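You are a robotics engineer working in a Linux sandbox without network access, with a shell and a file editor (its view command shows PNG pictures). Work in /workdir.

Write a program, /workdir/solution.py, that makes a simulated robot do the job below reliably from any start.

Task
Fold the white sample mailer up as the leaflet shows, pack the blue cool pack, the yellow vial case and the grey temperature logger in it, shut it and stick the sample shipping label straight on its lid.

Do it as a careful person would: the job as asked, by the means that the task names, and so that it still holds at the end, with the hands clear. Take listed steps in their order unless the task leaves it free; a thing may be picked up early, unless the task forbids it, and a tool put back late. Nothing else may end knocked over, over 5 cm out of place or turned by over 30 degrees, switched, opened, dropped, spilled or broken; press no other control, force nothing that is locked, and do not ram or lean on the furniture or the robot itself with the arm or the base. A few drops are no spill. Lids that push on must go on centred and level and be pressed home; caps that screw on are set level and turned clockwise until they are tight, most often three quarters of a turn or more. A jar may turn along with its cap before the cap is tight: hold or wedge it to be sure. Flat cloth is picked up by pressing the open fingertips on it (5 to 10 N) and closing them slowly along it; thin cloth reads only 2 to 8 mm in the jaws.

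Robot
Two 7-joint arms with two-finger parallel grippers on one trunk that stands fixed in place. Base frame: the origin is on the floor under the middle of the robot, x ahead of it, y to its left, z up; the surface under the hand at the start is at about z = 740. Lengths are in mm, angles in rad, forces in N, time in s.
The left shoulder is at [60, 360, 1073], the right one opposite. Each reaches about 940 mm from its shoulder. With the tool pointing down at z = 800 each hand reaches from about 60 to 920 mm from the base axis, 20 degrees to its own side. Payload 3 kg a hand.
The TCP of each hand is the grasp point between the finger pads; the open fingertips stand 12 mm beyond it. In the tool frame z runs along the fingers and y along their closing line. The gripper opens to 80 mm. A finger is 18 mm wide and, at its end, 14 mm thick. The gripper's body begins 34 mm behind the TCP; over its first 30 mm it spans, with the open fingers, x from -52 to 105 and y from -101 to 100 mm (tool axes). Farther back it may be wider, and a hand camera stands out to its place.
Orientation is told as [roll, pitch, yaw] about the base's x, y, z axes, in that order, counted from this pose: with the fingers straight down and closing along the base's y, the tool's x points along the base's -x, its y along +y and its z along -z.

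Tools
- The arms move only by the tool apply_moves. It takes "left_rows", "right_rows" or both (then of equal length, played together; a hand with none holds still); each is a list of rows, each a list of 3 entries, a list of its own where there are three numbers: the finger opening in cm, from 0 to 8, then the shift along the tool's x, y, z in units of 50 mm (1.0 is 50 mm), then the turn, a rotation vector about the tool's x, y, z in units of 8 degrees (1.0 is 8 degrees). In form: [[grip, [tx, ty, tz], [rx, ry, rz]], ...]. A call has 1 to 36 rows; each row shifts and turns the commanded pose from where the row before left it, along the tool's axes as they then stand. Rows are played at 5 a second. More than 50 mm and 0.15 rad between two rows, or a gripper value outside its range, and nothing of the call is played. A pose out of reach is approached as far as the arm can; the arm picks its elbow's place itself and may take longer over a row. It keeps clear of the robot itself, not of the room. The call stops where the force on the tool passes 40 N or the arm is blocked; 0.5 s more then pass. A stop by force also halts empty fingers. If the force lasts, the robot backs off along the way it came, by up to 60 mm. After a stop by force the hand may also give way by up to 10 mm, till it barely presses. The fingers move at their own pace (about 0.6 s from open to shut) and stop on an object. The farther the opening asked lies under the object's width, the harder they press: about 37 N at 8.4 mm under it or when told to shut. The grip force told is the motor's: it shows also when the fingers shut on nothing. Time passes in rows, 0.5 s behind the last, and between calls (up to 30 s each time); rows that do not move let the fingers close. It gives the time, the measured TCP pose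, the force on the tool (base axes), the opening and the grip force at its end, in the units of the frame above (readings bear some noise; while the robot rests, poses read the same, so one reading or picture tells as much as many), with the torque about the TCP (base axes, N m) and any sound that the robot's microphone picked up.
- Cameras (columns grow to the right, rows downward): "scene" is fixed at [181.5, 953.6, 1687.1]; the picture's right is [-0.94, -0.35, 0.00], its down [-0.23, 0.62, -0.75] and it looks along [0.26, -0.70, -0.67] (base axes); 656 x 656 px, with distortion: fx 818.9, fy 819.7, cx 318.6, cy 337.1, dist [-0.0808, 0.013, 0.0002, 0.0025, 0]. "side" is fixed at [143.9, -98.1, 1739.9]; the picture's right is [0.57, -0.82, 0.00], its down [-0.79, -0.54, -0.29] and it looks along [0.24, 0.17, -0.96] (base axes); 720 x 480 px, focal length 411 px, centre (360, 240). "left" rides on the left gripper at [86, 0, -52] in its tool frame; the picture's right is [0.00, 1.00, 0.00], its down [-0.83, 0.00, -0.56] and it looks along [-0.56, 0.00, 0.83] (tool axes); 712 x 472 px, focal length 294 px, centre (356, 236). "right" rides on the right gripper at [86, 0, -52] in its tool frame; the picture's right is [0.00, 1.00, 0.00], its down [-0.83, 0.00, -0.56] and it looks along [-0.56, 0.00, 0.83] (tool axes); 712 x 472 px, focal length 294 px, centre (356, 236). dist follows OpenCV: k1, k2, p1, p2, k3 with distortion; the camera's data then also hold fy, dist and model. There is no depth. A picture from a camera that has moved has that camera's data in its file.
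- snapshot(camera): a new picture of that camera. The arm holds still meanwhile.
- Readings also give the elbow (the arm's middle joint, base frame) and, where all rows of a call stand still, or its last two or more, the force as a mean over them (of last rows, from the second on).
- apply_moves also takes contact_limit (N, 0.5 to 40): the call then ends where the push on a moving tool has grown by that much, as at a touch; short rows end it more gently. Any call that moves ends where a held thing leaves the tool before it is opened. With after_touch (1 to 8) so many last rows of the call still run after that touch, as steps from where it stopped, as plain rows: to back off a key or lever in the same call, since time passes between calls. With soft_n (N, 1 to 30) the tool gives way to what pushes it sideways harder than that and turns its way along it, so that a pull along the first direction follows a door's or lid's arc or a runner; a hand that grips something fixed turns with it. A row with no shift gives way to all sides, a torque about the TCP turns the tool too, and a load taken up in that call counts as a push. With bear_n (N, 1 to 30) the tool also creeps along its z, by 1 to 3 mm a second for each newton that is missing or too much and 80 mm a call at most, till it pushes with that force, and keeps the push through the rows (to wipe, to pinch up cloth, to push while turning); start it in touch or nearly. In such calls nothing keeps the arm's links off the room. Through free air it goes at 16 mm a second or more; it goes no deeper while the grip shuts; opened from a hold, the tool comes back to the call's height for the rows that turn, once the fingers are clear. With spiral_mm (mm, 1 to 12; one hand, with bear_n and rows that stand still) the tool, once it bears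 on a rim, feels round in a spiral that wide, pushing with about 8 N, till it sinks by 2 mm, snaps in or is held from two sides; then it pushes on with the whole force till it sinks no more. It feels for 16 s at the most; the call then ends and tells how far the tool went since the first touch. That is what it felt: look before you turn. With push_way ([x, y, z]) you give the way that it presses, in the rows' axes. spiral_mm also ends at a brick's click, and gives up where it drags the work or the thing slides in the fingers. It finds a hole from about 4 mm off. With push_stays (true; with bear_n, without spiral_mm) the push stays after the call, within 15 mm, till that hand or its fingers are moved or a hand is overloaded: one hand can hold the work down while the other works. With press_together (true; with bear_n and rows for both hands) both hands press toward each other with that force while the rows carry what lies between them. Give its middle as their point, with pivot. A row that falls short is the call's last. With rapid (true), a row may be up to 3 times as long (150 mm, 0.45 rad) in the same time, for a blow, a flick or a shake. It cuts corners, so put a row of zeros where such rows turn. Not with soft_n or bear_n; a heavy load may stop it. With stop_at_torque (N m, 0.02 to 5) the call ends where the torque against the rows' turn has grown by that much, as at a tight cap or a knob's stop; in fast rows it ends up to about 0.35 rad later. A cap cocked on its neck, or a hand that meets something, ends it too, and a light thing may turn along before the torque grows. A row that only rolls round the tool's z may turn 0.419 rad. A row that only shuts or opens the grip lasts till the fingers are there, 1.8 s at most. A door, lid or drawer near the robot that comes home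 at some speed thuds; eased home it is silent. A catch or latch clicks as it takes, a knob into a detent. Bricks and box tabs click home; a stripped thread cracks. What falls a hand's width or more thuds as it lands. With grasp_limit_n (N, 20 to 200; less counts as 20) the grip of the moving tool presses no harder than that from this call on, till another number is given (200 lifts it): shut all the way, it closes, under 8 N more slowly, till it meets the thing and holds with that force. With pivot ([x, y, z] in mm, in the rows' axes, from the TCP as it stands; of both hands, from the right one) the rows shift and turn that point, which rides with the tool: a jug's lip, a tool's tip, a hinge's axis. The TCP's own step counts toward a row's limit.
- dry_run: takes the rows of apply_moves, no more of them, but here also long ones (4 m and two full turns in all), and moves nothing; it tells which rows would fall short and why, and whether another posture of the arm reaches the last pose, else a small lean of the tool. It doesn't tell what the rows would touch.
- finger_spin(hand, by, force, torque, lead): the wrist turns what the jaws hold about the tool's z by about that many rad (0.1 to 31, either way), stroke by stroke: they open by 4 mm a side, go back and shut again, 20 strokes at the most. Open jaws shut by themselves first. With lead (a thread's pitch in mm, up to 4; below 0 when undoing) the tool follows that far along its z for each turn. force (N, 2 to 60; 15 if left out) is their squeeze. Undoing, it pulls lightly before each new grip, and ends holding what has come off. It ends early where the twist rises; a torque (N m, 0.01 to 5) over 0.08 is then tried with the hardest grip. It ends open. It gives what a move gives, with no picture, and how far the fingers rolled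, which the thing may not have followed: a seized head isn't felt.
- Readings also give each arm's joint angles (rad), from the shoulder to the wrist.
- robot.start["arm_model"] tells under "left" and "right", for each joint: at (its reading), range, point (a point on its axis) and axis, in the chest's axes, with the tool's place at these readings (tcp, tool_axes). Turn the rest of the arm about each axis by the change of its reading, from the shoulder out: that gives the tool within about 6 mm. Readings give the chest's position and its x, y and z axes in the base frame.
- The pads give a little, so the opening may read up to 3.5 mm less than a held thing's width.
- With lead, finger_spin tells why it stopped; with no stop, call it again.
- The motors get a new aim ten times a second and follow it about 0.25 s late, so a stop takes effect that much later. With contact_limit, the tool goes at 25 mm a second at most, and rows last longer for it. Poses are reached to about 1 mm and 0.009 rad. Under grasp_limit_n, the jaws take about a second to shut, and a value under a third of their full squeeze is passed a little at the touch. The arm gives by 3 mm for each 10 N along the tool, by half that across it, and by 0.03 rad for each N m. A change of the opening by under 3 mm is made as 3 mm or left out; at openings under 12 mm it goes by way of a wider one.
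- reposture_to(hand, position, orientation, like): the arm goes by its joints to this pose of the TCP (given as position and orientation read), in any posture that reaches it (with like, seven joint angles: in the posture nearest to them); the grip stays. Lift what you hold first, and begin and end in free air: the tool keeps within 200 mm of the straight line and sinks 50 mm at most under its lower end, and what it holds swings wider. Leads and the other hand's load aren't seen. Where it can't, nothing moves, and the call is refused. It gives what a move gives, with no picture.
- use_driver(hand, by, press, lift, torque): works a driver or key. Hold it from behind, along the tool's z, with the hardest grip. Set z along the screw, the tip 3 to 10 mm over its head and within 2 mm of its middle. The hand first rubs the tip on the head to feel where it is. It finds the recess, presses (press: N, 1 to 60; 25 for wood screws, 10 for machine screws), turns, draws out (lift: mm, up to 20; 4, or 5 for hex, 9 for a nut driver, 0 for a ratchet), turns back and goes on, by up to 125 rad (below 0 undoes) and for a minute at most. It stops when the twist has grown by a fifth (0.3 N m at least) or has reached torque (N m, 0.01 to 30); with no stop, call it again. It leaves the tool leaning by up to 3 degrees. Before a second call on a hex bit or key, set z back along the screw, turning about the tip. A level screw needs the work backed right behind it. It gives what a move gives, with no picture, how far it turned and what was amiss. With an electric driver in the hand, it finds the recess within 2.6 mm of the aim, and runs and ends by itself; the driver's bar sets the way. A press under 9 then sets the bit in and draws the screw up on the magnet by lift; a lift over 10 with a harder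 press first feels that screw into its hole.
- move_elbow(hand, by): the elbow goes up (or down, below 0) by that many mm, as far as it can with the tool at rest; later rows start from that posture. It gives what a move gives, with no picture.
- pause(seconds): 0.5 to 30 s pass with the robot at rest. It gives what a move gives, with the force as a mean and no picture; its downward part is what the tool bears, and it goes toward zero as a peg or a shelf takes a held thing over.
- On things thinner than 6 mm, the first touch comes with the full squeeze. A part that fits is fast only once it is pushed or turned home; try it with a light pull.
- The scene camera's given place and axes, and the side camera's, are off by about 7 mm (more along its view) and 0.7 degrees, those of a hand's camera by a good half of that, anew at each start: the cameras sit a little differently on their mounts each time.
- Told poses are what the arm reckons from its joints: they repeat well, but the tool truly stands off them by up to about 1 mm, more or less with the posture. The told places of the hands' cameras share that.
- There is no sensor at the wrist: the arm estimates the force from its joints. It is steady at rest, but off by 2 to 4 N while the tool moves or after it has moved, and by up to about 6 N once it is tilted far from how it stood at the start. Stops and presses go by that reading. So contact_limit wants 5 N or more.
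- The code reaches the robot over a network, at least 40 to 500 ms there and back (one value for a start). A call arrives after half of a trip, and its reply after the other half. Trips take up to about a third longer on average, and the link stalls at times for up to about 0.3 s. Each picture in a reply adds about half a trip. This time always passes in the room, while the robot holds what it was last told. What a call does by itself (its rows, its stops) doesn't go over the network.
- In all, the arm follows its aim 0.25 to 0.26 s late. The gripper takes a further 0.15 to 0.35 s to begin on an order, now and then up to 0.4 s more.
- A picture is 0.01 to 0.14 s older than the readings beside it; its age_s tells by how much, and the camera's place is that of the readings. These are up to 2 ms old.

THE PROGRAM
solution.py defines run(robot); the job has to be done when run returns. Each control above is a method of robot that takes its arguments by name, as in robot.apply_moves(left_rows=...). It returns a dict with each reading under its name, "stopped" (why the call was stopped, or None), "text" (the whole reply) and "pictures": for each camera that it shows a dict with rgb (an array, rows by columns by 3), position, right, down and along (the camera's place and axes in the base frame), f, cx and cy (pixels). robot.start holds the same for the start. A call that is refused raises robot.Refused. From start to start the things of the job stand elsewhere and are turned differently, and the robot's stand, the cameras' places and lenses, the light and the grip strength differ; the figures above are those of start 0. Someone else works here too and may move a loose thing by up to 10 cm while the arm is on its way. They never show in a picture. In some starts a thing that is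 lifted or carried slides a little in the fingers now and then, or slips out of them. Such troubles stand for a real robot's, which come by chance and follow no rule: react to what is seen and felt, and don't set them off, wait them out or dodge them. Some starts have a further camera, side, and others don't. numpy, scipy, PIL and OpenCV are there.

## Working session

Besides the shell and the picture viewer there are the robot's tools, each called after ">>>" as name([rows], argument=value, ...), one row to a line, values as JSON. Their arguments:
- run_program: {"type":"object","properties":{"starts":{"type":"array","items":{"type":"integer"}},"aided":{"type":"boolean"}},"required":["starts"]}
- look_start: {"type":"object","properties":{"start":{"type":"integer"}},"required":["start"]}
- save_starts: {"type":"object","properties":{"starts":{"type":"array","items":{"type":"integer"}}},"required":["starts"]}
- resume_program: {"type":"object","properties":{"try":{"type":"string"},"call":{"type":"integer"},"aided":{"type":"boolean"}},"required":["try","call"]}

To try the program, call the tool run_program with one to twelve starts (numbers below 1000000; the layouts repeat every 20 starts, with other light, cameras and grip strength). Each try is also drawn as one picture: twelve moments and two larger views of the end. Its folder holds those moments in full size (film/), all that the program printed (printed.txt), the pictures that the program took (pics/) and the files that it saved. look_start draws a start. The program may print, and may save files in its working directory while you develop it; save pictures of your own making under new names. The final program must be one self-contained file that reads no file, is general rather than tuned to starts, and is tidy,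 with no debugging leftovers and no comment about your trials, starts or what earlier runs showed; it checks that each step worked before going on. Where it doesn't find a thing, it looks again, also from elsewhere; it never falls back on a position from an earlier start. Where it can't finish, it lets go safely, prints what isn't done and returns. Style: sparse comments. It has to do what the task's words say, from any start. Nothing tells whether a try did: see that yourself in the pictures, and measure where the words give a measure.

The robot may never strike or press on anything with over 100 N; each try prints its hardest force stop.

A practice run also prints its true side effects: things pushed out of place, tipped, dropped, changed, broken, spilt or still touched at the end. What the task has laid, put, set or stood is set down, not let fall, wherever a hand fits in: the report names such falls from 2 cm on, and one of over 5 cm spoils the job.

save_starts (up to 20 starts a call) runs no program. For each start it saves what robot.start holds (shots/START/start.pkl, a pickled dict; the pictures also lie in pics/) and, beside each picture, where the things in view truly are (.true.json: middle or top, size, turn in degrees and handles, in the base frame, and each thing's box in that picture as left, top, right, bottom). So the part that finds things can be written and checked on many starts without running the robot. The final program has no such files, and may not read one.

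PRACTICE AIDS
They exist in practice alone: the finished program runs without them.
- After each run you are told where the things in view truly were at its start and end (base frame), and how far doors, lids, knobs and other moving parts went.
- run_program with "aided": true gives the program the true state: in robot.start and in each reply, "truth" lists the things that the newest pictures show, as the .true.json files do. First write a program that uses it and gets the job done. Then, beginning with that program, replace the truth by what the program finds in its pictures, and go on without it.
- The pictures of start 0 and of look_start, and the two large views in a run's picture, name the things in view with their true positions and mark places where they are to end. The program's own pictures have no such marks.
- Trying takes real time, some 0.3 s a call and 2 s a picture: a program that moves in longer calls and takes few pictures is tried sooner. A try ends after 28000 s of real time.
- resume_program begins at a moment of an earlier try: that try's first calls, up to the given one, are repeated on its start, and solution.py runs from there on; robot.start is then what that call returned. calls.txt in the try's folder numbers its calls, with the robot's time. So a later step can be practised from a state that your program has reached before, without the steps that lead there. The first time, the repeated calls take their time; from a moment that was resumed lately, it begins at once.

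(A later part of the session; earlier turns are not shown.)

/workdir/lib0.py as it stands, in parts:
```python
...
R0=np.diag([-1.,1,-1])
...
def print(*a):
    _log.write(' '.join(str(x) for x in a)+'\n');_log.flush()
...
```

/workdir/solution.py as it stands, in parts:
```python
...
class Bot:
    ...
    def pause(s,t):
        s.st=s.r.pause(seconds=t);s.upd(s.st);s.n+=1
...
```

```bash
cd /workdir; ls; cat lib0.py; echo ------; cat e1.py; cat last.sh; ls runs
```

```text
e1.py
geo.py
last.sh
lib0.py
mont.py
pics
runs
shots
solution.py
start0
summ.py
v
import numpy as np, json, pickle, time
from scipy.spatial.transform import Rotation as Rot
np.set_printoptions(precision=1,suppress=True,linewidth=200)
R0=np.diag([-1.,1,-1])
A=lambda *a: np.array(a,float)
def unit(v): v=np.asarray(v,float); return v/np.linalg.norm(v)
def rot(axis,deg): return Rot.from_rotvec(unit(axis)*np.radians(deg)).as_matrix()
X,Y,Z=np.eye(3)
def ori(r): return Rot.from_euler('xyz',r).as_matrix()@R0
def tool(cam,lean=0,toward=None):
    """camera heading (deg, in work frame), wrist leaning by lean toward heading"""
    R=rot(Z,cam-180)@R0
    if lean:
        t=np.radians(cam if toward is None else toward)
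        R=rot([-np.sin(t),np.cos(t),0],lean)@R
    return R
H=('left','right')
_log=open('log.txt','w')
def print(*a):
    _log.write(' '.join(str(x) for x in a)+'\n');_log.flush()
class Bot:
    def __init__(s,robot):
        s.r=robot; s.st=robot.start; s.o=A(0,0,0); s.F=np.eye(3)
        s.cmd={h:s.meas(h) for h in H}; s.g={h:s.st[h+'_opening'] for h in H}
        s.T={}; s.upd(s.st); s.t0=time.time(); s.n=0
    def upd(s,st):
        s.fresh=set()
        for t in st.get('truth',[]):
            n=t['name'].replace('white sample mailer ','');s.T[n]=t;s.fresh.add(n)
    def meas(s,h): return np.array(s.st[h+'_position'],float),ori(s.st[h+'_orientation'])
    def frame(s):
        m=s.T['white sample mailer']; s.o=A(*m['centre'][:2],740); s.F=rot(Z,m['yaw'])
    def here(s,h):
        p,R=s.cmd[h]; return s.F.T@(p-s.o),s.F.T@R
    def at(s,h):
        p,R=s.meas(h); return s.F.T@(p-s.o),s.F.T@R
    def force(s,h): return s.F.T@s.st[h+'_force']
    def move(s,left=None,right=None,v=200,w=35,hold=0,**kw):
        """lists of (p,R,grip) in the work frame, equal length"""
        W={h:x for h,x in zip(H,(left,right)) if x is not None}
        W={h:[x] if isinstance(x,tuple) else x for h,x in W.items()}
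        s.lasth=list(W); cur={h:s.cmd[h] for h in W}; seq={h:[] for h in W}; g=dict(s.g)
        for k in range(max(len(x) for x in W.values())):
            seg={};n=1
            for h in W:
                wp=W[h][min(k,len(W[h])-1)]
                p=cur[h][0] if wp[0] is None else s.o+s.F@wp[0]
                R=cur[h][1] if len(wp)<2 or wp[1] is None else s.F@wp[1]
                if len(wp)>2: g[h]=wp[2]
                rv=Rot.from_matrix(cur[h][1].T@R).as_rotvec()
                n=max(n,np.ceil(np.linalg.norm(p-cur[h][0])/(v/5)-1e-6),np.ceil(np.degrees(np.linalg.norm(rv))/(w/5)-1e-6))
                seg[h]=p,R,rv
            for h in W:
                p,R,rv=seg[h]
                for i in range(1,int(n)+1):
                    seq[h].append((cur[h][0]+(p-cur[h][0])*i/n,cur[h][1]@Rot.from_rotvec(rv*i/n).as_matrix(),g[h]))
                cur[h]=p,R
        for h in W: seq[h]+=[seq[h][-1]]*hold
        N=len(seq[h])
        for a in range(0,N,36):
            rows={}
            for h in W:
                p,R=s.cmd[h];rr=[]
                for q,Q,gg in seq[h][a:a+36]:
                    rr.append([float(np.clip(gg/10,0,8)),list(R.T@(q-p)/50),list(Rot.from_matrix(R.T@Q).as_rotvec()/np.radians(8))]);p,R=q,Q
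                rows[h+'_rows']=rr;s.cmd[h]=p,R;s.g[h]=gg
            s.st=s.r.apply_moves(**rows,**kw);s.upd(s.st);s.n+=1
            txt=[l for l in s.st['text'].split('\n') if not l.startswith(('clock','left_','right_','chest','left joints allow','right joints allow','stops so far'))]
            if txt: print('  !',[t.replace('(the readings are from after the stop); the commanded pose is now the measured one','').replace('out of reach, approached as far as the arm can','OOR') for t in txt])
            if s.st['stopped'] or 'bear_n' in kw:
                for h in W: s.cmd[h]=s.meas(h)
            if s.st['stopped']: break
        return s.st['stopped']
    def show(s,tag='',names=None):
        o=f"[{s.n} t={s.st['clock']:.0f} {tag}]"
        for h in H:
            p,R=s.at(h);c,C=s.here(h)
            o+=f" {h[0]}{p} e{p-c} F{s.force(h)}" if h in s.lasth or np.linalg.norm(s.force(h))>4 else ""
        m=s.T.get('white sample mailer')
        if m: o+=f" | box {s.F.T@(m['centre']-s.o)} y{m['yaw']} t{m['tilt']} "
        ab=lambda n:''.join(w[0] for w in n.split())
        o+=' '.join(f"{ab(n)}={t['now']:.0f}" for n,t in sorted(s.T.items()) if 'now' in t and n in s.fresh and abs(t['now'])>0.9)
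        print(o)
    def snap(s,c):
        r=s.r.snapshot(camera=c);s.upd(r);s.n+=1;return r['pictures'][c]
    def pause(s,t):
        s.st=s.r.pause(seconds=t);s.upd(s.st);s.n+=1
def tip(q,R,x=0,y=0,z=12): return A(*q)-R@A(x,y,z)
def bear(b,h,way,n,wp=None,hold=3,**kw):
    R=b.here(h)[1]
    return b.move(**{h:wp or (None,)},hold=hold,bear_n=n,push_way=list(R.T@unit(way)),**kw)
def low(R,g): return max(-(R@A(x,y,12.3))[2] for x in(-9,9) for y in(-14-g/2,14+g/2))
def foot(q,R,g):
    """TCP such that the fingertip end's middle is over q[:2] and its lowest corner at q[2]"""
    p=A(*q)-R@A(0,0,12.3);p[2]=q[2]+low(R,g);return p
def hold(b,h,q,R,g,n=20,up=45):
    b.move(**{h:[(foot((*q,up),R,g),R,g),(foot((*q,7),R,g),R,g)]})
    b.move(**{h:(foot((*q,2),R,g),R,g)},v=6)
    if n: bear(b,h,-Z,n,hold=4,push_stays=True)
    b.show('hold')
def drag(b,du,dv):
    RL=tool(180)
    b.move(left=(A(0,0,120),RL,60),right=(A(250,0,220),tool(0),60))
    hold(b,'left',(0,0),RL,60,0)
    b.move(left=(foot((0,0,1),RL,60),),v=6);b.show()
    b.move(left=(foot((du,dv,1),RL,60),),v=30);b.show();b.move(left=(A(du,dv,60),RL),v=100);b.snap('side');b.frame();b.show('dragged')
------
def run(robot):
    b=Bot(robot);b.frame();drag(b,0,70)
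    RL=tool(0,45,180);R=tool(180,45,0)
    b.move(left=(A(-80,0,120),RL,60),right=(A(120,-130,120),R,0))
    hold(b,'left',(-5,-5),RL,60,20)
    for N,vz in ((9,10),(12,10),(12,30),(15,20)):
        P=lambda v,z:foot((10,v-14,z),R,0)
        b.move(right=[(P(-125,30),R,0),(P(-120,5),R,0)]);b.snap('right');b.frame()
        b.move(right=(P(-114,0.6),R),v=10);b.show()
        bear(b,'right',Y,N,hold=5);b.show((N,vz))
        for dz in (3,5,10):
            bear(b,'right',Y,N,(b.here('right')[0]+A(0,0,dz),),v=vz,hold=0);b.show(dz)
            if b.T['front wall']['now']<2: break
        ok=b.T['front wall']['now']>10
        if ok:
            bear(b,'right',Y,7,(b.here('right')[0]+A(0,0,15),),v=20,hold=0);b.show(15)
        b.move(right=(P(-125,25),R),v=50);b.show('rel')
        if ok: break
    if not ok: return
    b.move(left=(A(-30,0,80),RL),right=(A(30,-135,80),R));b.move(left=(A(-185,0,120),tool(180)));b.snap('left');b.frame()
    hold(b,'left',(-185,0),tool(180),60,22)
    R=tool(-90,20);P=lambda v,z:tip((-20,v,z),R,x=-9,z=12.3)
    b.move(right=[(P(-125,80),R,0),(P(-125,7),R,0)]);b.show()
    b.move(right=(P(-105,7),R),v=30);b.show()
    R=tool(-90)
    def arc(a0,a1):
        w=[]
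        for a in np.linspace(a0,a1,int(abs(a1-a0)/10)+2):
            t=np.radians(a)
            if a<90: w.append((P(-56.5-57*np.cos(t)-1.5*np.sin(t),max(8,57*np.sin(t)-15)),R))
            else: w.append((P(-56.5-42*np.cos(t)-1.5*np.sin(t),1.5+42*np.sin(t)-1.5*np.cos(t)),R))
        return w
    a0=30
    for a,t in ((90,0),(90,10),(120,0),(120,10),(150,0),(160,0),(170,0),(178,0),(178,10)):
        b.move(right=arc(a0,a),v=60,hold=1);b.show(a)
        if b.T['front wall']['now']<30: return
        if t: b.pause(t);b.show('held')
        a0=35 if a<130 else 55
        b.move(right=arc(a,a0),v=60,hold=1);b.show('   rest')
    b.pause(20);b.show();b.snap('left')
cd /workdir; d=$(ls -d runs/* | tail -1); cat $d/log.txt | sed 's/  */ /g;s/\[ /[/g;s/ \]/]/g'; tail -5 $d/printed.txt
002_start7
003_start7
004_start17
005_start17
006_start17
007_start17
008_start17
009_start17
010_start17
011_start17
012_start17
013_start17
```

View /workdir/start0/pics/000_scene.png

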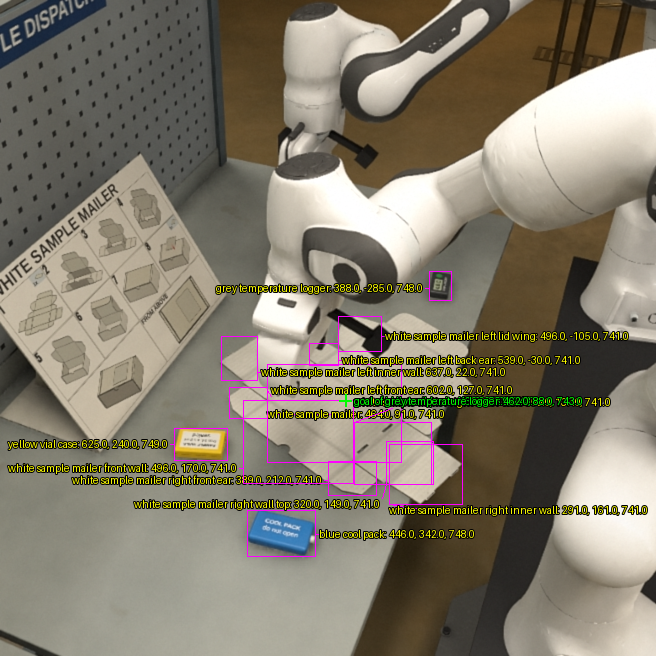

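```bash
cd /workdir; cat geo.py | head -60; ls shots/3 shots/3/pics; python3 - <<'E'
import json,glob,pickle
f=glob.glob('shots/3/pics/*scene*.true.json')[0]
d=json.load(open(f)); print(type(d)); 
x=d if isinstance(d,list) else d[list(d)[0]]
for t in x[:3]: print(t)
s=pickle.load(open('shots/3/start.pkl','rb'))
print(s['arm_model']['left'])
E
```

```text
import json,glob,pickle,numpy as np,cv2,collections
G=collections.defaultdict(lambda:collections.defaultdict(list))
def add(T):
    if 'white sample mailer' not in T: return
    m=T['white sample mailer'];a=np.radians(m['yaw']);c=np.array(m['centre'])
    if 'white sample mailer left lid wing' in T and 'white sample mailer right lid wing' in T:
        d=np.array(T['white sample mailer right lid wing']['centre'])-T['white sample mailer left lid wing']['centre']
    R=np.array([[np.cos(a),np.sin(a),0],[-np.sin(a),np.cos(a),0],[0,0,1]])
    for n,t in T.items():
        if 'pivot' in t:
            G[n]['centre'].append(R@(t['centre']-c));G[n]['pivot'].append(R@(t['pivot']-c));G[n]['axis'].append(R@t['axis'])
            if 'handles' in t: G[n]['h'].append(R@(t['handles'][0]-c))
    if 'label feeder' in T and 'sample shipping label' in T:
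        f=T['label feeder'];a=np.radians(f['yaw']);R=np.array([[np.cos(a),np.sin(a),0],[-np.sin(a),np.cos(a),0],[0,0,1]])
        G['label']['c'].append(R@(np.array(T['sample shipping label']['centre'])-f['centre']))
for s in range(20):
    T={}
    for f in glob.glob(f'shots/{s}/pics/*.true.json'):
        for t in json.load(open(f))['things']: T[t['name']]=t
    add(T)
T={}
for x in json.load(open('runs/003_start7/truth.json')):
    for t in x: T[t['name']]=t
add(T)
np.set_printoptions(precision=1,suppress=True)
for n in sorted(G): print(n.replace('white sample mailer ',''),{k:np.mean(v,0).round(1).tolist() for k,v in G[n].items()},len(list(G[n].values())[0]))
print([k for k in T if 'mailer' not in k or 'leaf' in k], T.get('mailer leaflet'))
# rectify
def rect(f,c,yaw,z,s=3,U=(-240,240),V=(-140,290)):
    cam=json.load(open(f.replace('.png','.json')));im=cv2.imread(f)
    u,v=np.meshgrid(np.arange(U[0],U[1],1/s),np.arange(V[1],V[0],-1/s))
    a=np.radians(yaw)
    P=np.stack([c[0]+u*np.cos(a)-v*np.sin(a),c[1]+u*np.sin(a)+v*np.cos(a),0*u+z],-1)-cam['position']
    d=P@cam['along'];x=cam['cx']+cam['f']*(P@cam['right'])/d;y=cam['cy']+cam['f']*(P@cam['down'])/d
    o=cv2.remap(im,(x-.5).astype('f4'),(y-.5).astype('f4'),cv2.INTER_CUBIC)
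    for k in range(U[0],U[1],20):
        cv2.line(o,((k-U[0])*s,0),((k-U[0])*s,8),(0,0,255));cv2.putText(o,str(k),((k-U[0])*s-10,20),0,0.35,(0,0,255))
    for k in range(V[0],V[1],20):
        cv2.line(o,(0,(V[1]-k)*s),(8,(V[1]-k)*s),(0,0,255));cv2.putText(o,str(k),(10,(V[1]-k)*s+4),0,0.35,(0,0,255))
    return o
a=rect('runs/003_start7/pics/015_left.png',[423,-65],-64.6,743)
cv2.imwrite('v/a.png',a)
shots/3:
pics
start.pkl

shots/3/pics:
000_left.json
000_left.png
000_left.true.json
000_right.json
000_right.png
000_right.true.json
000_scene.json
000_scene.png
000_scene.true.json
000_side.json
000_side.png
000_side.true.json
<class 'dict'>Traceback (most recent call last):
  File "<stdin>", line 5, in <module>
TypeError: 'float' object is not subscriptable
```

```bash
cd /workdir; cat > lay.py <<'E'
import json,glob,pickle,numpy as np,cv2
def truth(s):
    T={}
    for f in glob.glob(f'shots/{s}/pics/*.true.json'):
        for t in json.load(open(f))['things']: T[t['name']]=t
    return T
OUT=[(-142,-113),(142,-113),(142,-58),(216,-53),(216,53),(142,58),(142,113),(82,114),(131,165),(131,200),(82,220),(77,275),(-77,275),(-82,220),(-131,200),(-131,165),(-82,114),(-142,113),(-142,58),(-216,53),(-216,-53),(-142,-58)]
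if __name__=='__main__':
    tiles=[]
    for s in range(20):
        T=truth(s);im=np.full((300,380,3),255,np.uint8);k=1/3.2
        px=lambda P:np.stack([190-P[:,1]*k,300-(P[:,0]-150)*k],1).astype(np.int32)
        def poly(t,P,col):
            a=np.radians(t['yaw']);R=np.array([[np.cos(a),-np.sin(a)],[np.sin(a),np.cos(a)]])
            cv2.polylines(im,[px(np.array(P)@R.T+t['centre'][:2])],True,col,1)
        for x in range(200,1100,100): cv2.line(im,(0,int(300-(x-150)*k)),(380,int(300-(x-150)*k)),(235,235,235) if x!=500 else (200,255,200))
        cv2.line(im,(190,0),(190,300),(200,255,200))
        for n,t in T.items():
            if n=='white sample mailer': poly(t,OUT,(0,0,0))
            elif 'pivot' not in t and 'size' in t and 'yaw' in t:
                w,h=t['size'][:2];poly(t,[(-w/2,-h/2),(w/2,-h/2),(w/2,h/2),(-w/2,h/2)],(255,0,0) if 'blue' in n else (0,180,220) if 'yellow' in n else (0,0,255) if 'label' in n else (90,90,90))
        cv2.putText(im,str(s),(5,20),0,0.6,(0,0,0),2);cv2.rectangle(im,(0,0),(379,299),(0,0,0));tiles.append(im)
    cv2.imwrite('v/lay.png',np.vstack([np.hstack(tiles[i*4:i*4+4]) for i in range(5)]))
    s=pickle.load(open('shots/3/start.pkl','rb'));print(s['arm_model']['left']);print(s['arm_model'].keys());print(s['text'][:1500])
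E
python3 lay.py
```

```text
Traceback (most recent call last):
  File "/workdir/lay.py", line 21, in <module>
    w,h=t['size'][:2];poly(t,[(-w/2,-h/2),(w/2,-h/2),(w/2,h/2),(-w/2,h/2)],(255,0,0) if 'blue' in n else (0,180,220) if 'yellow' in n else (0,0,255) if 'label' in n else (90,90,90))
                      ~~~~^^^^^^^^^^^^^^^^^^^^^^^^^^^^^^^^^^^^^^^^^^^^^^^^^^^^^^^^^^^^^^^^^^^^^^^^^^^^^^^^^^^^^^^^^^^^^^^^^^^^^^^^^^^^^^^^^^^^^^^^^^^^^^^^^^^^^^^^^^^^^^^^^^^^^^^^^^^
  File "/workdir/lay.py", line 15, in poly
    cv2.polylines(im,[px(np.array(P)@R.T+t['centre'][:2])],True,col,1)
                                         ~^^^^^^^^^^
KeyError: 'centre'
```

View /workdir/v/lay.png

```text
The path /workdir/v/lay.png does not exist. Please provide a valid path.
```

```bash
cd /workdir; python3 - <<'E'
from lay import *
T=truth(3)
for n,t in T.items():
    if 'pivot' not in t: print(t)
E
sed -i "s/+t\['centre'\]\[:2\]/+t.get('centre',t.get('top'))[:2]/" lay.py; python3 lay.py
```

```text
{'name': 'white sample mailer', 'centre': [574.0, -62.0, 741.0], 'size': [186.0, 113.0, 3.0], 'yaw': -72.0, 'tilt': 0, 'foot_top_z': [740.0, 743.0], 'box': [0, 0, 195, 120]}
{'name': 'blue cool pack', 'centre': [537.0, 258.0, 748.0], 'size': [89.0, 50.0, 17.0], 'yaw': -130.0, 'tilt': 0, 'foot_top_z': [740.0, 757.0], 'box': [396, 0, 466, 38]}
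{'name': 'white sample mailer inside', 'top': [578.0, -61.0, 743.0], 'size': [142.0, 86.0], 'yaw': -72.0}
{'name': 'yellow vial case', 'centre': [781.0, 265.0, 749.0], 'size': [72.0, 46.0, 18.0], 'yaw': 170.0, 'tilt': 0, 'foot_top_z': [740.0, 758.0], 'box': [379, 191, 428, 247]}
{'name': 'grey temperature logger', 'centre': [543.0, -330.0, 748.0], 'size': [66.0, 36.0, 16.0], 'yaw': -169.0, 'tilt': 0, 'foot_top_z': [740.0, 756.0]}
{'name': 'sample shipping label', 'centre': [709.0, -341.0, 815.0], 'size': [70.0, 80.0, 0.0], 'yaw': -67.0, 'tilt': 0, 'foot_top_z': [814.0, 816.0]}
{'at': [0.15603, 0.26285, 0.09564, 1.82771, -0.0288, 1.05313, 0.26215], 'range': [[-2.86234, 2.86234], [-1.72788, 1.72788], [-2.86234, 2.86234], [0.10472, 3.03687], [-2.86234, 2.86234], [-0.57596, 3.12414], [-3.64774, 2.07694]], 'point': [[60.0, 360.0, 0.0], [60.0, 360.0, 0.0], [141.1, 347.2, 305.1], [218.2, 327.1, 283.8], [580.4, 232.2, 165.2], [580.4, 232.2, 165.2], [665.3, 209.3, 58.1]], 'axis': [[0.0, 0.0, -1.0], [0.1554, 0.9878, 0.0], [-0.2567, 0.0404, -0.9657], [0.2459, 0.969, -0.0248], [-0.8388, 0.2256, 0.4955], [0.2597, 0.9657, 0.0001], [0.0007, -0.0003, 1.0]], 'slides': [False, False, False, False, False, False, False], 'tcp': [665.2, 209.4, -41.9], 'tool_axes': [[-1.0, 0.0006, 0.0007], [0.0006, 1.0, 0.0003], [-0.0007, 0.0003, -1.0]]}
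dict_keys(['left', 'right'])
clock: 0.0
left_position: [665.4, 209.2, 1031.1]
left_orientation: [0.0, 0.0, 0.0]
left_force: [0.0, 0.0, 0.0]
left_torque: [0.0, 0.0, 0.0]
left_opening: 80.0
left_gripper_force: 0.1
left_joint angles: [0.155, 0.264, 0.096, 1.827, -0.028, 1.052, 0.262]
left_elbow: [217.9, 326.9, 1356.9]
right_position: [516.3, -267.5, 1067.3]
right_orientation: [0.0, 0.0, 0.0]
right_force: [0.0, 0.0, 0.0]
right_torque: [0.0, 0.0, 0.0]
right_opening: 80.0
right_gripper_force: 0.0
right_joint angles: [0.096, -0.241, 0.099, 2.346, 0.028, 1.033, 0.178]
right_elbow: [64.1, -351.0, 1399.0]
chest position: [-0.1, -0.0, 1073.0]
chest axes: [[1.0, -0.0002, 0.0], [0.0002, 1.0, 0.0], [0.0, 0.0, 1.0]]
```

View /workdir/v/lay.png

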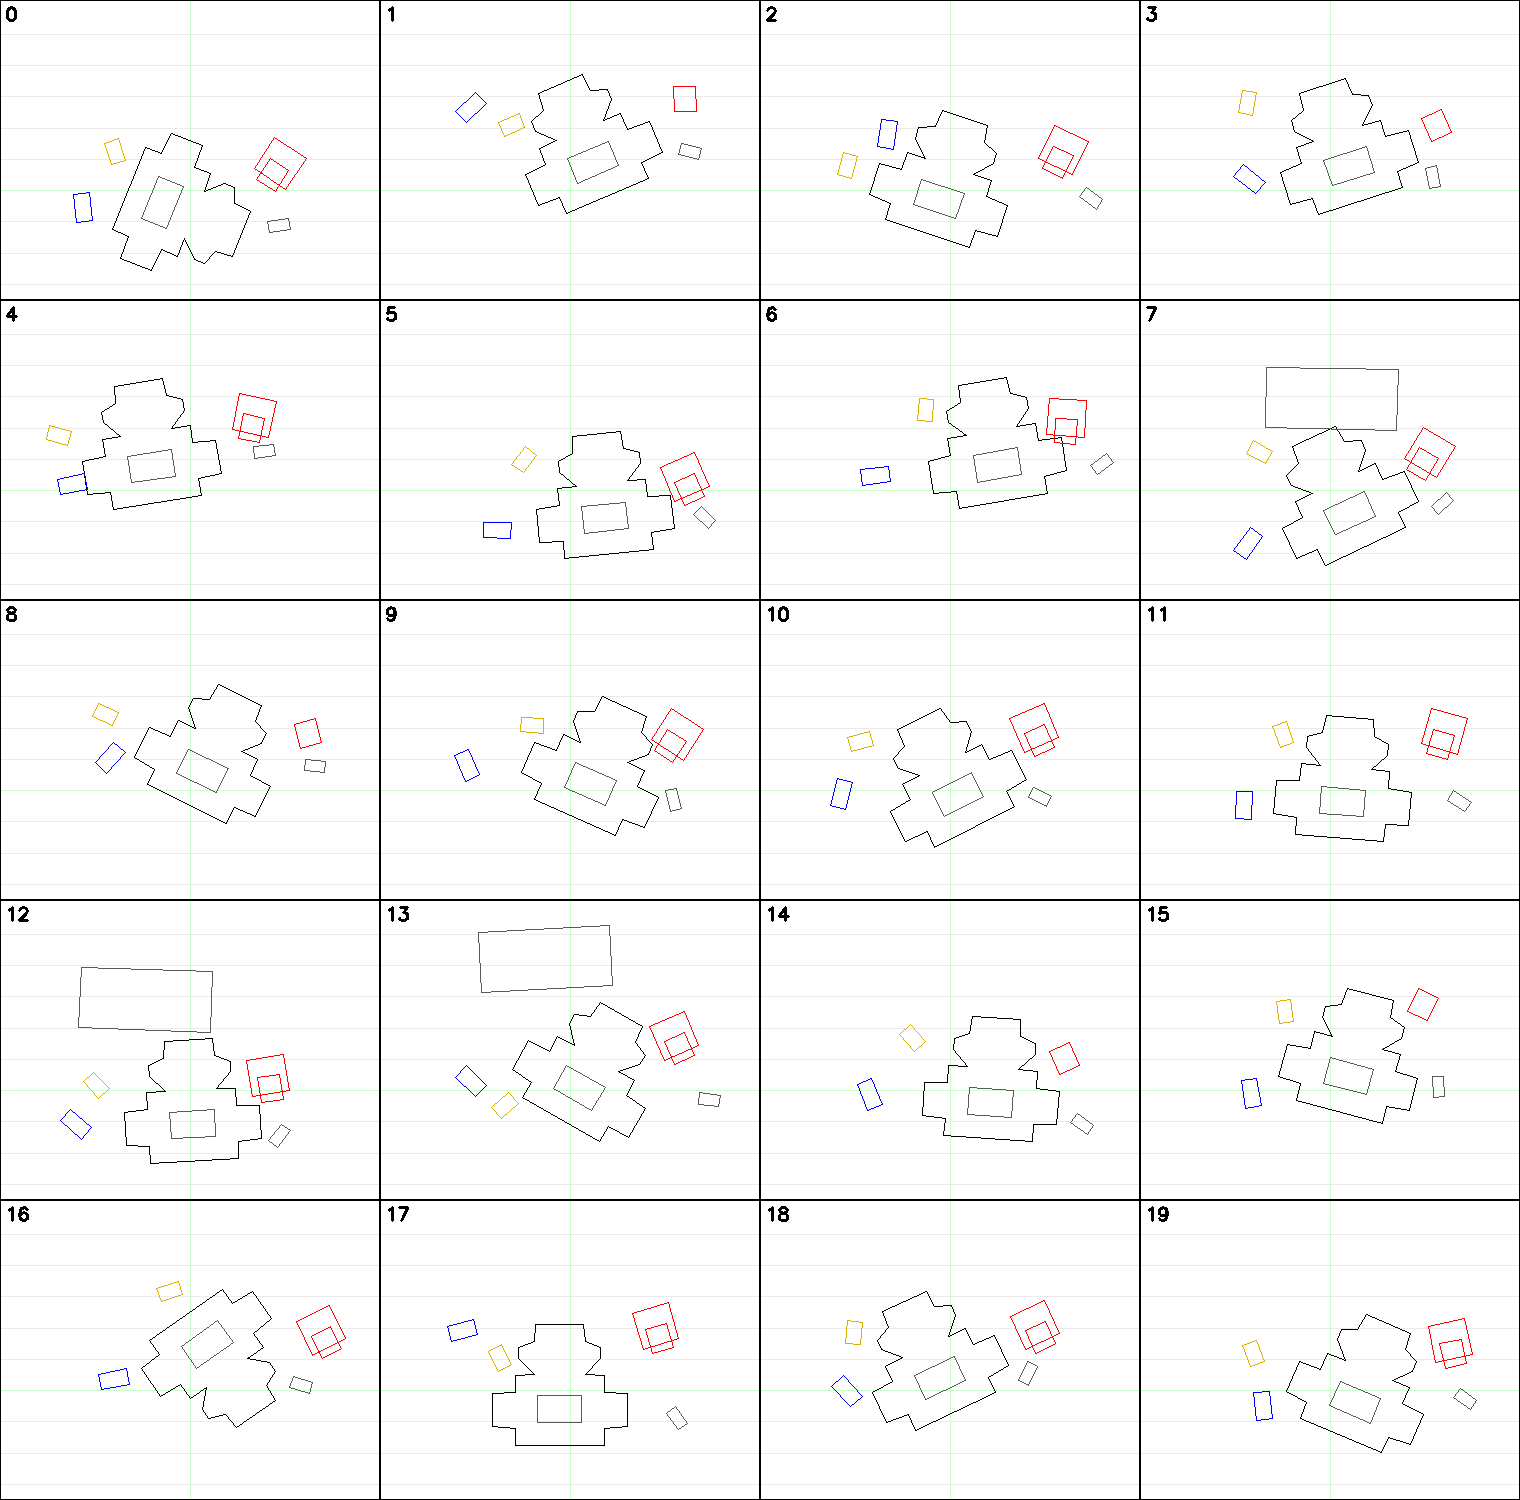

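```bash
cd /workdir; mkdir -p src; cat > src/core.py <<'E'
import numpy as np
import cv2
from scipy.spatial.transform import Rotation

HANDS = ('left', 'right')
X, Y, Z = np.eye(3)
DOWN = np.diag([-1.0, 1.0, -1.0])
TABLE = 740.0
TIP = 12.3


class Trouble(Exception):
    pass


def vec(*a):
    return np.array(a, float)


def unit(v):
    return np.asarray(v, float) / np.linalg.norm(v)


def rot(axis, deg):
    return Rotation.from_rotvec(unit(axis) * np.radians(deg)).as_matrix()


def sin(deg):
    return np.sin(np.radians(deg))


def cos(deg):
    return np.cos(np.radians(deg))


def wrap(deg, period=360):
    return (deg + period / 2) % period - period / 2


def tool(heading, lean=0, toward=0):
    """Fingers down, the camera toward `heading`, the wrist leaning by `lean` toward `toward`."""
    return rot([-sin(toward), cos(toward), 0], lean) @ rot(Z, heading - 180) @ DOWN


def split(R, hand):
    """A tool orientation as lean vector and heading, the heading kept inside the wrist's range."""
    up = -R[:, 2]
    axis = np.cross(Z, up)
    lean = axis * np.arctan2(np.linalg.norm(axis), up[2]) / max(np.linalg.norm(axis), 1e-9)
    x = Rotation.from_rotvec(-lean).apply(R[:, 0])
    middle = 105 if hand == 'left' else 255
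    return np.append(lean, middle + wrap(np.degrees(np.arctan2(x[1], x[0])) - middle))


def join(s):
    return Rotation.from_rotvec(s[:3]).as_matrix() @ tool(s[3])


def at(point, R, grip, x=0, y=0):
    """The pose that puts the spot (x, y) of the fingertips' end face on `point`."""
    return vec(*point) - R @ vec(x, y, TIP), R, grip


def foot(point, R, grip):
    """The pose with the fingertips' middle over `point` and their lowest corner at its height."""
    drop = 9 * abs(R[2, 0]) + (grip / 2 + 14) * abs(R[2, 1])
    return at(vec(*point) + drop * Z, R, grip)


class Arms:
    """Moves the hands through poses given in a work frame on the table."""

    def __init__(self, robot):
        self.robot = robot
        self.read = robot.start
        self.origin, self.axes = vec(0, 0, TABLE), np.eye(3)
        self.aim = {h: self.measured(h) for h in HANDS}
        self.grip = {h: self.read[h + '_opening'] for h in HANDS}

    def measured(self, hand):
        R = Rotation.from_euler('xyz', self.read[hand + '_orientation']).as_matrix() @ DOWN
        return vec(*self.read[hand + '_position']), R

    def frame(self, x, y, yaw):
        self.origin, self.axes = vec(x, y, TABLE), rot(Z, yaw)

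    def local(self, p):
        return (np.asarray(p) - self.origin) @ self.axes

    def pose(self, hand, shift=(0, 0, 0), grip=None):
        p, R = self.aim[hand]
        return self.local(p) + shift, self.axes.T @ R, self.grip[hand] if grip is None else grip

    def place(self, hand):
        return self.local(self.read[hand + '_position'])

    def force(self, hand):
        return self.axes.T @ self.read[hand + '_force']

    def steps(self, paths, speed, turn):
        last = {h: self.aim[h] for h in paths}
        out = {h: [] for h in paths}
        for k in range(max(map(len, paths.values()))):
            legs, n = {}, 1
            for h, path in paths.items():
                p, R, grip = path[min(k, len(path) - 1)]
                p, R = self.origin + self.axes @ p, self.axes @ R
                a, b = split(last[h][1], h), split(R, h)
                if abs(wrap(b[3] - a[3])) < 15:
                    b[3] = a[3] + wrap(b[3] - a[3])
                angle = np.degrees(np.linalg.norm(b[:3] - a[:3])) + abs(b[3] - a[3])
                n = max(n, int(np.ceil(5 * max(np.linalg.norm(p - last[h][0]) / speed, angle / turn) - 0.02)))
                legs[h] = last[h][0], p, a, b, grip
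                last[h] = p, R
            for h, (p0, p, a, b, grip) in legs.items():
                out[h] += [(p0 + (p - p0) * t, join(a + (b - a) * t), grip) for t in np.arange(1, n + 1) / n]
        return out

    def go(self, paths, speed=200, turn=40, wait=0, lead=0, **options):
        """Plays each hand's poses in step and returns why that stopped early, if it did."""
        paths = {h: [p] if isinstance(p, tuple) else p for h, p in paths.items()}
        steps = self.steps(paths, speed, turn)
        for h, s in steps.items():
            steps[h] = [(*self.aim[h], s[0][2])] * lead + s + s[-1:] * wait
        for first in range(0, len(steps[h]), 36):
            rows = {}
            for h in paths:
                rows[h + '_rows'] = []
                for q, Q, grip in steps[h][first:first + 36]:
                    p, R = self.aim[h]
                    twist = Rotation.from_matrix(R.T @ Q).as_rotvec() / np.radians(8)
                    rows[h + '_rows'].append([float(np.clip(grip / 10, 0, 8)), list(R.T @ (q - p) / 50), list(twist)])
                    self.aim[h], self.grip[h] = (q, Q), grip
            self.read = self.robot.apply_moves(**rows, **options)
            if self.read['stopped'] or 'bear_n' in options:
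                for h in paths:
                    self.aim[h] = self.measured(h)
            if self.read['stopped']:
                return self.read['stopped']

    def bear(self, hand, way, newtons, path=None, **options):
        way = self.pose(hand)[1].T @ unit(way)
        return self.go({hand: path or self.pose(hand)}, bear_n=newtons, push_way=list(way), **options)
E
cat > src/dev.py <<'E'


# ---- development only ----
import time as _time, pickle as _pickle
np.set_printoptions(precision=1, suppress=True, linewidth=200)
_log = open('log.txt', 'w')
_print = print
def print(*a):
    _log.write(' '.join(str(x) for x in a) + '\n'); _log.flush()
class Spy:
    def __init__(s, robot):
        s.r = robot; s.start = robot.start; s.Refused = robot.Refused; s.T = {}; s.n = 0; s.upd(s.start); s.last = s.start; s.hands = HANDS
    def upd(s, st):
        s.fresh = set()
        for t in st.get('truth', []):
            n = t['name'].replace('white sample mailer ', ''); s.T[n] = t; s.fresh.add(n)
    def __getattr__(s, name):
        def call(**kw):
            st = getattr(s.r, name)(**kw); s.n += 1; s.upd(st)
            if 'clock' in st: s.last = st
            if name == 'apply_moves': s.hands = [h for h in HANDS if h + '_rows' in kw]
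            if name != 'snapshot':
                txt = [l for l in st['text'].split('\n') if l and not l.startswith(('clock', 'left_', 'right_', 'chest', 'left joints allow', 'right joints allow', 'stops so far'))]
                if txt: print('  !', s.n, ' / '.join(t.replace('(the readings are from after the stop); the commanded pose is now the measured one', '').replace('out of reach, approached as far as the arm can', 'OOR')[:230] for t in txt))
            return st
        return call
def show(b, tag='', only=None):
    s = b.robot
    o = f"[{s.n} t={s.last['clock']:.0f} {tag}]"
    for h in HANDS:
        if h in s.hands or np.linalg.norm(b.force(h)) > 6:
            o += f" {h[0]}{b.place(h)} e{b.place(h) - b.pose(h)[0]} F{b.force(h).round().astype(int)} g{b.read[h + '_opening']:.0f}"
    m = s.T.get('white sample mailer')
    if m: o += f" | box {b.local(m['centre'])} y{wrap(m['yaw'] - np.degrees(np.arctan2(b.axes[1, 0], b.axes[0, 0]))):.1f} t{m['tilt']} "
    ab = lambda n: ''.join(w[0] for w in n.split())
    o += ' '.join(f"{ab(n)}={t['now']:.0f}" for n, t in sorted(s.T.items()) if 'now' in t and n in s.fresh and abs(t['now']) > 0.9 and (not only or ab(n) in only.split()))
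    print(o)
def true_frame(b, cam=None):
    if cam: b.robot.snapshot(camera=cam)
    m = b.robot.T['white sample mailer']; b.frame(*m['centre'][:2], m['yaw'])
def ang(b, n): return b.robot.T[n]['now']
E
cat > ik.py <<'E'
import pickle,sys
exec(open('src/core.py').read())
np.set_printoptions(precision=2,suppress=True,linewidth=200)
S=pickle.load(open('shots/3/start.pkl','rb'));M=S['arm_model'];C=vec(0,0,1073)
def fk(h,q):
    m=M[h];R=np.eye(3);t=np.zeros(3);J=[]
    for i in range(7):
        a=R@m['axis'][i];p=R@m['point'][i]+t;J.append((a,p))
        Q=Rotation.from_rotvec(a*(q[i]-m['at'][i])).as_matrix();R=Q@R;t=Q@(t-p)+p
    return R@m['tcp']+t+C,R@np.array(m['tool_axes']).T,J
def ik(h,p,R,q):
    q=np.array(q,float);rg=np.array(M[h]['range'])
    for it in range(30):
        P,Q,J=fk(h,q);e=np.r_[(p-P)/300,Rotation.from_matrix(R@Q.T).as_rotvec()]
        Jm=np.array([np.r_[np.cross(a,P-C-o)/300,a] for a,o in J]).T
        q+=np.linalg.pinv(Jm,1e-3)@e
        if np.linalg.norm(e)<1e-5: break
    return q
def reach(h,p,R):
    q=M[h]['at'];p0,R0,_=fk(h,q);a,b=split(R0,h),split(R,h)
    for t in np.linspace(0,1,25): q=ik(h,p0+(p-p0)*t,join(a+(b-a)*t),q)
    rg=np.array(M[h]['range']);return q,np.minimum(q-rg[:,0],rg[:,1]-q)
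if __name__=='__main__':
    print(M['right']['range'],M['right']['axis'][6],M['right']['at'])
    F=rot(Z,-90)
    for x in (430,600):
      for hd,l,tw in ((0,45,180),(0,60,180),(180,25,180),(90,25,90),(-90,0,0),(-90,30,-90),(90,0,0),(90,50,-90),(-90,50,90),(-90,45,180),(90,45,180)):
        q,m=reach('left',vec(x,30,770),F@tool(hd,l,tw));print(x,(hd,l,tw),q,'margin',m.min().round(2),m.argmin()+1)
E
python3 ik.py
```

```text
[[-2.86234, 2.86234], [-1.72788, 1.72788], [-2.86234, 2.86234], [0.10472, 3.03687], [-2.86234, 2.86234], [-0.57596, 3.12414], [-3.64774, 2.07694]] [0.0007, 0.0001, -1.0] [0.09582, -0.24051, 0.09983, 2.3466, 0.02758, 1.03376, 0.17855]
430 (0, 45, 180) [0.11 0.55 0.51 2.34 1.81 0.43 0.33] margin 0.7 4
430 (0, 60, 180) [0.04 0.6  0.45 2.36 1.86 0.73 0.17] margin 0.68 4
430 (180, 25, 180) [-0.08  0.64  0.73  2.49  0.39 -0.08 -1.46] margin 0.5 6
430 (90, 25, 90) [ 0.01  0.69  0.63  2.12 -0.2   0.83 -2.39] margin 0.92 4
430 (-90, 0, 0) [ 0.56  0.47  0.14  2.37 -0.21  0.31  0.88] margin 0.66 4
430 (-90, 30, -90) [ 1.09  0.51 -0.39  2.31 -1.75  0.17  2.5 ] margin -0.42 7
430 (90, 0, 0) [ 0.2   0.53  0.44  2.34 -0.62  0.38 -1.97] margin 0.69 4
430 (90, 50, -90) [ 0.81  0.48  0.04  2.39 -2.07  0.73 -0.32] margin 0.65 4
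430 (-90, 50, 90) [0.32 0.8  0.28 1.78 0.25 1.34 0.44] margin 0.93 2
430 (-90, 45, 180) [-0.05  0.61  0.67  2.33  1.79  0.33 -1.28] margin 0.71 4
430 (90, 45, 180) [-0.57  1.11  1.13  2.47  0.77 -0.24 -3.79] margin -0.14 7
600 (0, 45, 180) [0.06 0.78 0.43 1.93 1.18 0.47 0.84] margin 0.95 2
600 (0, 60, 180) [-0.05  0.84  0.46  1.9   1.38  0.68  0.57] margin 0.89 2
600 (180, 25, 180) [-0.06  0.81  0.56  2.    0.07  0.27 -1.31] margin 0.85 6
600 (90, 25, 90) [ 0.03  1.02  0.6   1.45 -0.33  1.2  -2.47] margin 0.71 2
600 (-90, 0, 0) [ 0.43  0.72  0.11  1.86 -0.14  0.57  0.64] margin 1.01 2
600 (-90, 30, -90) [ 1.03  0.78 -0.53  2.06 -0.65 -0.06  1.36] margin 0.52 6
600 (90, 0, 0) [ 0.07  0.81  0.5   1.83 -0.6   0.66 -2.22] margin 0.92 2
600 (90, 50, -90) [ 0.84  0.72 -0.27  1.94 -2.11  0.4  -0.42] margin 0.75 5
600 (-90, 50, 90) [0.35 1.43 0.23 0.56 0.15 1.96 0.48] margin 0.3 2
600 (-90, 45, 180) [-0.15  0.86  0.66  1.96  0.93  0.34 -0.61] margin 0.87 2
600 (90, 45, 180) [-0.47  1.11  0.91  2.03 -0.    0.18 -3.1 ] margin 0.54 7
```

```bash
cd /workdir; cat > mk.sh <<'E'
cd /workdir; cat src/core.py "$@" > solution.py; python3 -m py_compile solution.py
E
chmod +x mk.sh; cat > e2.py <<'E'

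def hold(b,h,q,R,g,n=20):
    b.go({h:[foot((*q,45),R,g),foot((*q,7),R,g)]})
    b.go({h:foot((*q,2),R,g)},6)
    b.bear(h,-Z,n,wait=4,push_stays=True);show(b,'hold')
def run(robot):
    b=Arms(Spy(robot));true_frame(b)
    RL=tool(90,22,90);R=tool(-90)
    b.go({'left':at((0,-15,120),RL,60),'right':at((0,-140,160),R,0)});show(b)
    hold(b,'left',(0,-15),RL,60,22)
    P=lambda v,z:at((0,v,z),R,0,x=-9)
    b.go({'right':[P(-120,30),P(-120,6)]});true_frame(b,'right')
    b.go({'right':P(-120,-4)},6,contact_limit=5);show(b,'table')
    b.go({'right':P(-120,3)},20);show(b)
    b.go({'right':[P(-120,0.8),P(-114,0.8)]},10);show(b)
    b.bear('right',Y,12,wait=5);show(b)
    p=b.pose('right')
    b.bear('right',Y,12,[b.pose('right',(0,57*(1-cos(a)),57*sin(a))) for a in (4,10,20)],speed=12,lead=3);show(b)
    if ang(b,'front wall')<8: return
    arc=lambda A:[P(-56.5-57*cos(a)-1.5*sin(a),57*sin(a)-6) for a in A]
    b.go({'right':arc((28,35,45,55))},30);show(b)
    b.go({'right':arc((45,35,25))+[P(-125,20)]},60);show(b,'rest')
    b.go({'right':P(-140,160),'left':b.pose('left',(0,0,60))});true_frame(b,'left');show(b)
    RL=tool(180,10,180)
    b.go({'left':at((-175,0,120),RL,76)});true_frame(b,'left')
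    hold(b,'left',(-175,0),RL,76,22)
    R=tool(-90,10,-90);P=lambda v,z:at((-30,v,z),R,0,x=-9)
    b.go({'right':[P(-125,100),P(-125,6),P(-112,6)]});show(b)
    def arc(a0,a1):
        w=[]
        for a in np.linspace(a0,a1,int(abs(a1-a0)/10)+2):
            if a<85: w.append(P(-56.5-57*cos(a)-1.5*sin(a)-0.17*14,max(6,57*sin(a)-14)))
            else: w.append(P(-56.5-44*cos(a)-1.5*sin(a),1.5+44*sin(a)-1.5*cos(a)))
        return w
    a0=20
    for a,t in ((90,0),(90,0),(90,20),(120,0),(120,20),(150,0),(160,0),(170,0),(178,0),(178,10)):
        b.go({'right':arc(a0,a)},60,wait=1);show(b,a)
        if ang(b,'front wall')<30: return
        if t: b.robot.pause(seconds=t);show(b,'held')
        a0=35 if a<130 else 55
        b.go({'right':arc(a,a0)},60,wait=1);show(b,'   rest')
    b.robot.pause(seconds=20);show(b);b.robot.snapshot(camera='left')
E
./mk.sh src/dev.py e2.py
```

```text
(no output)
```

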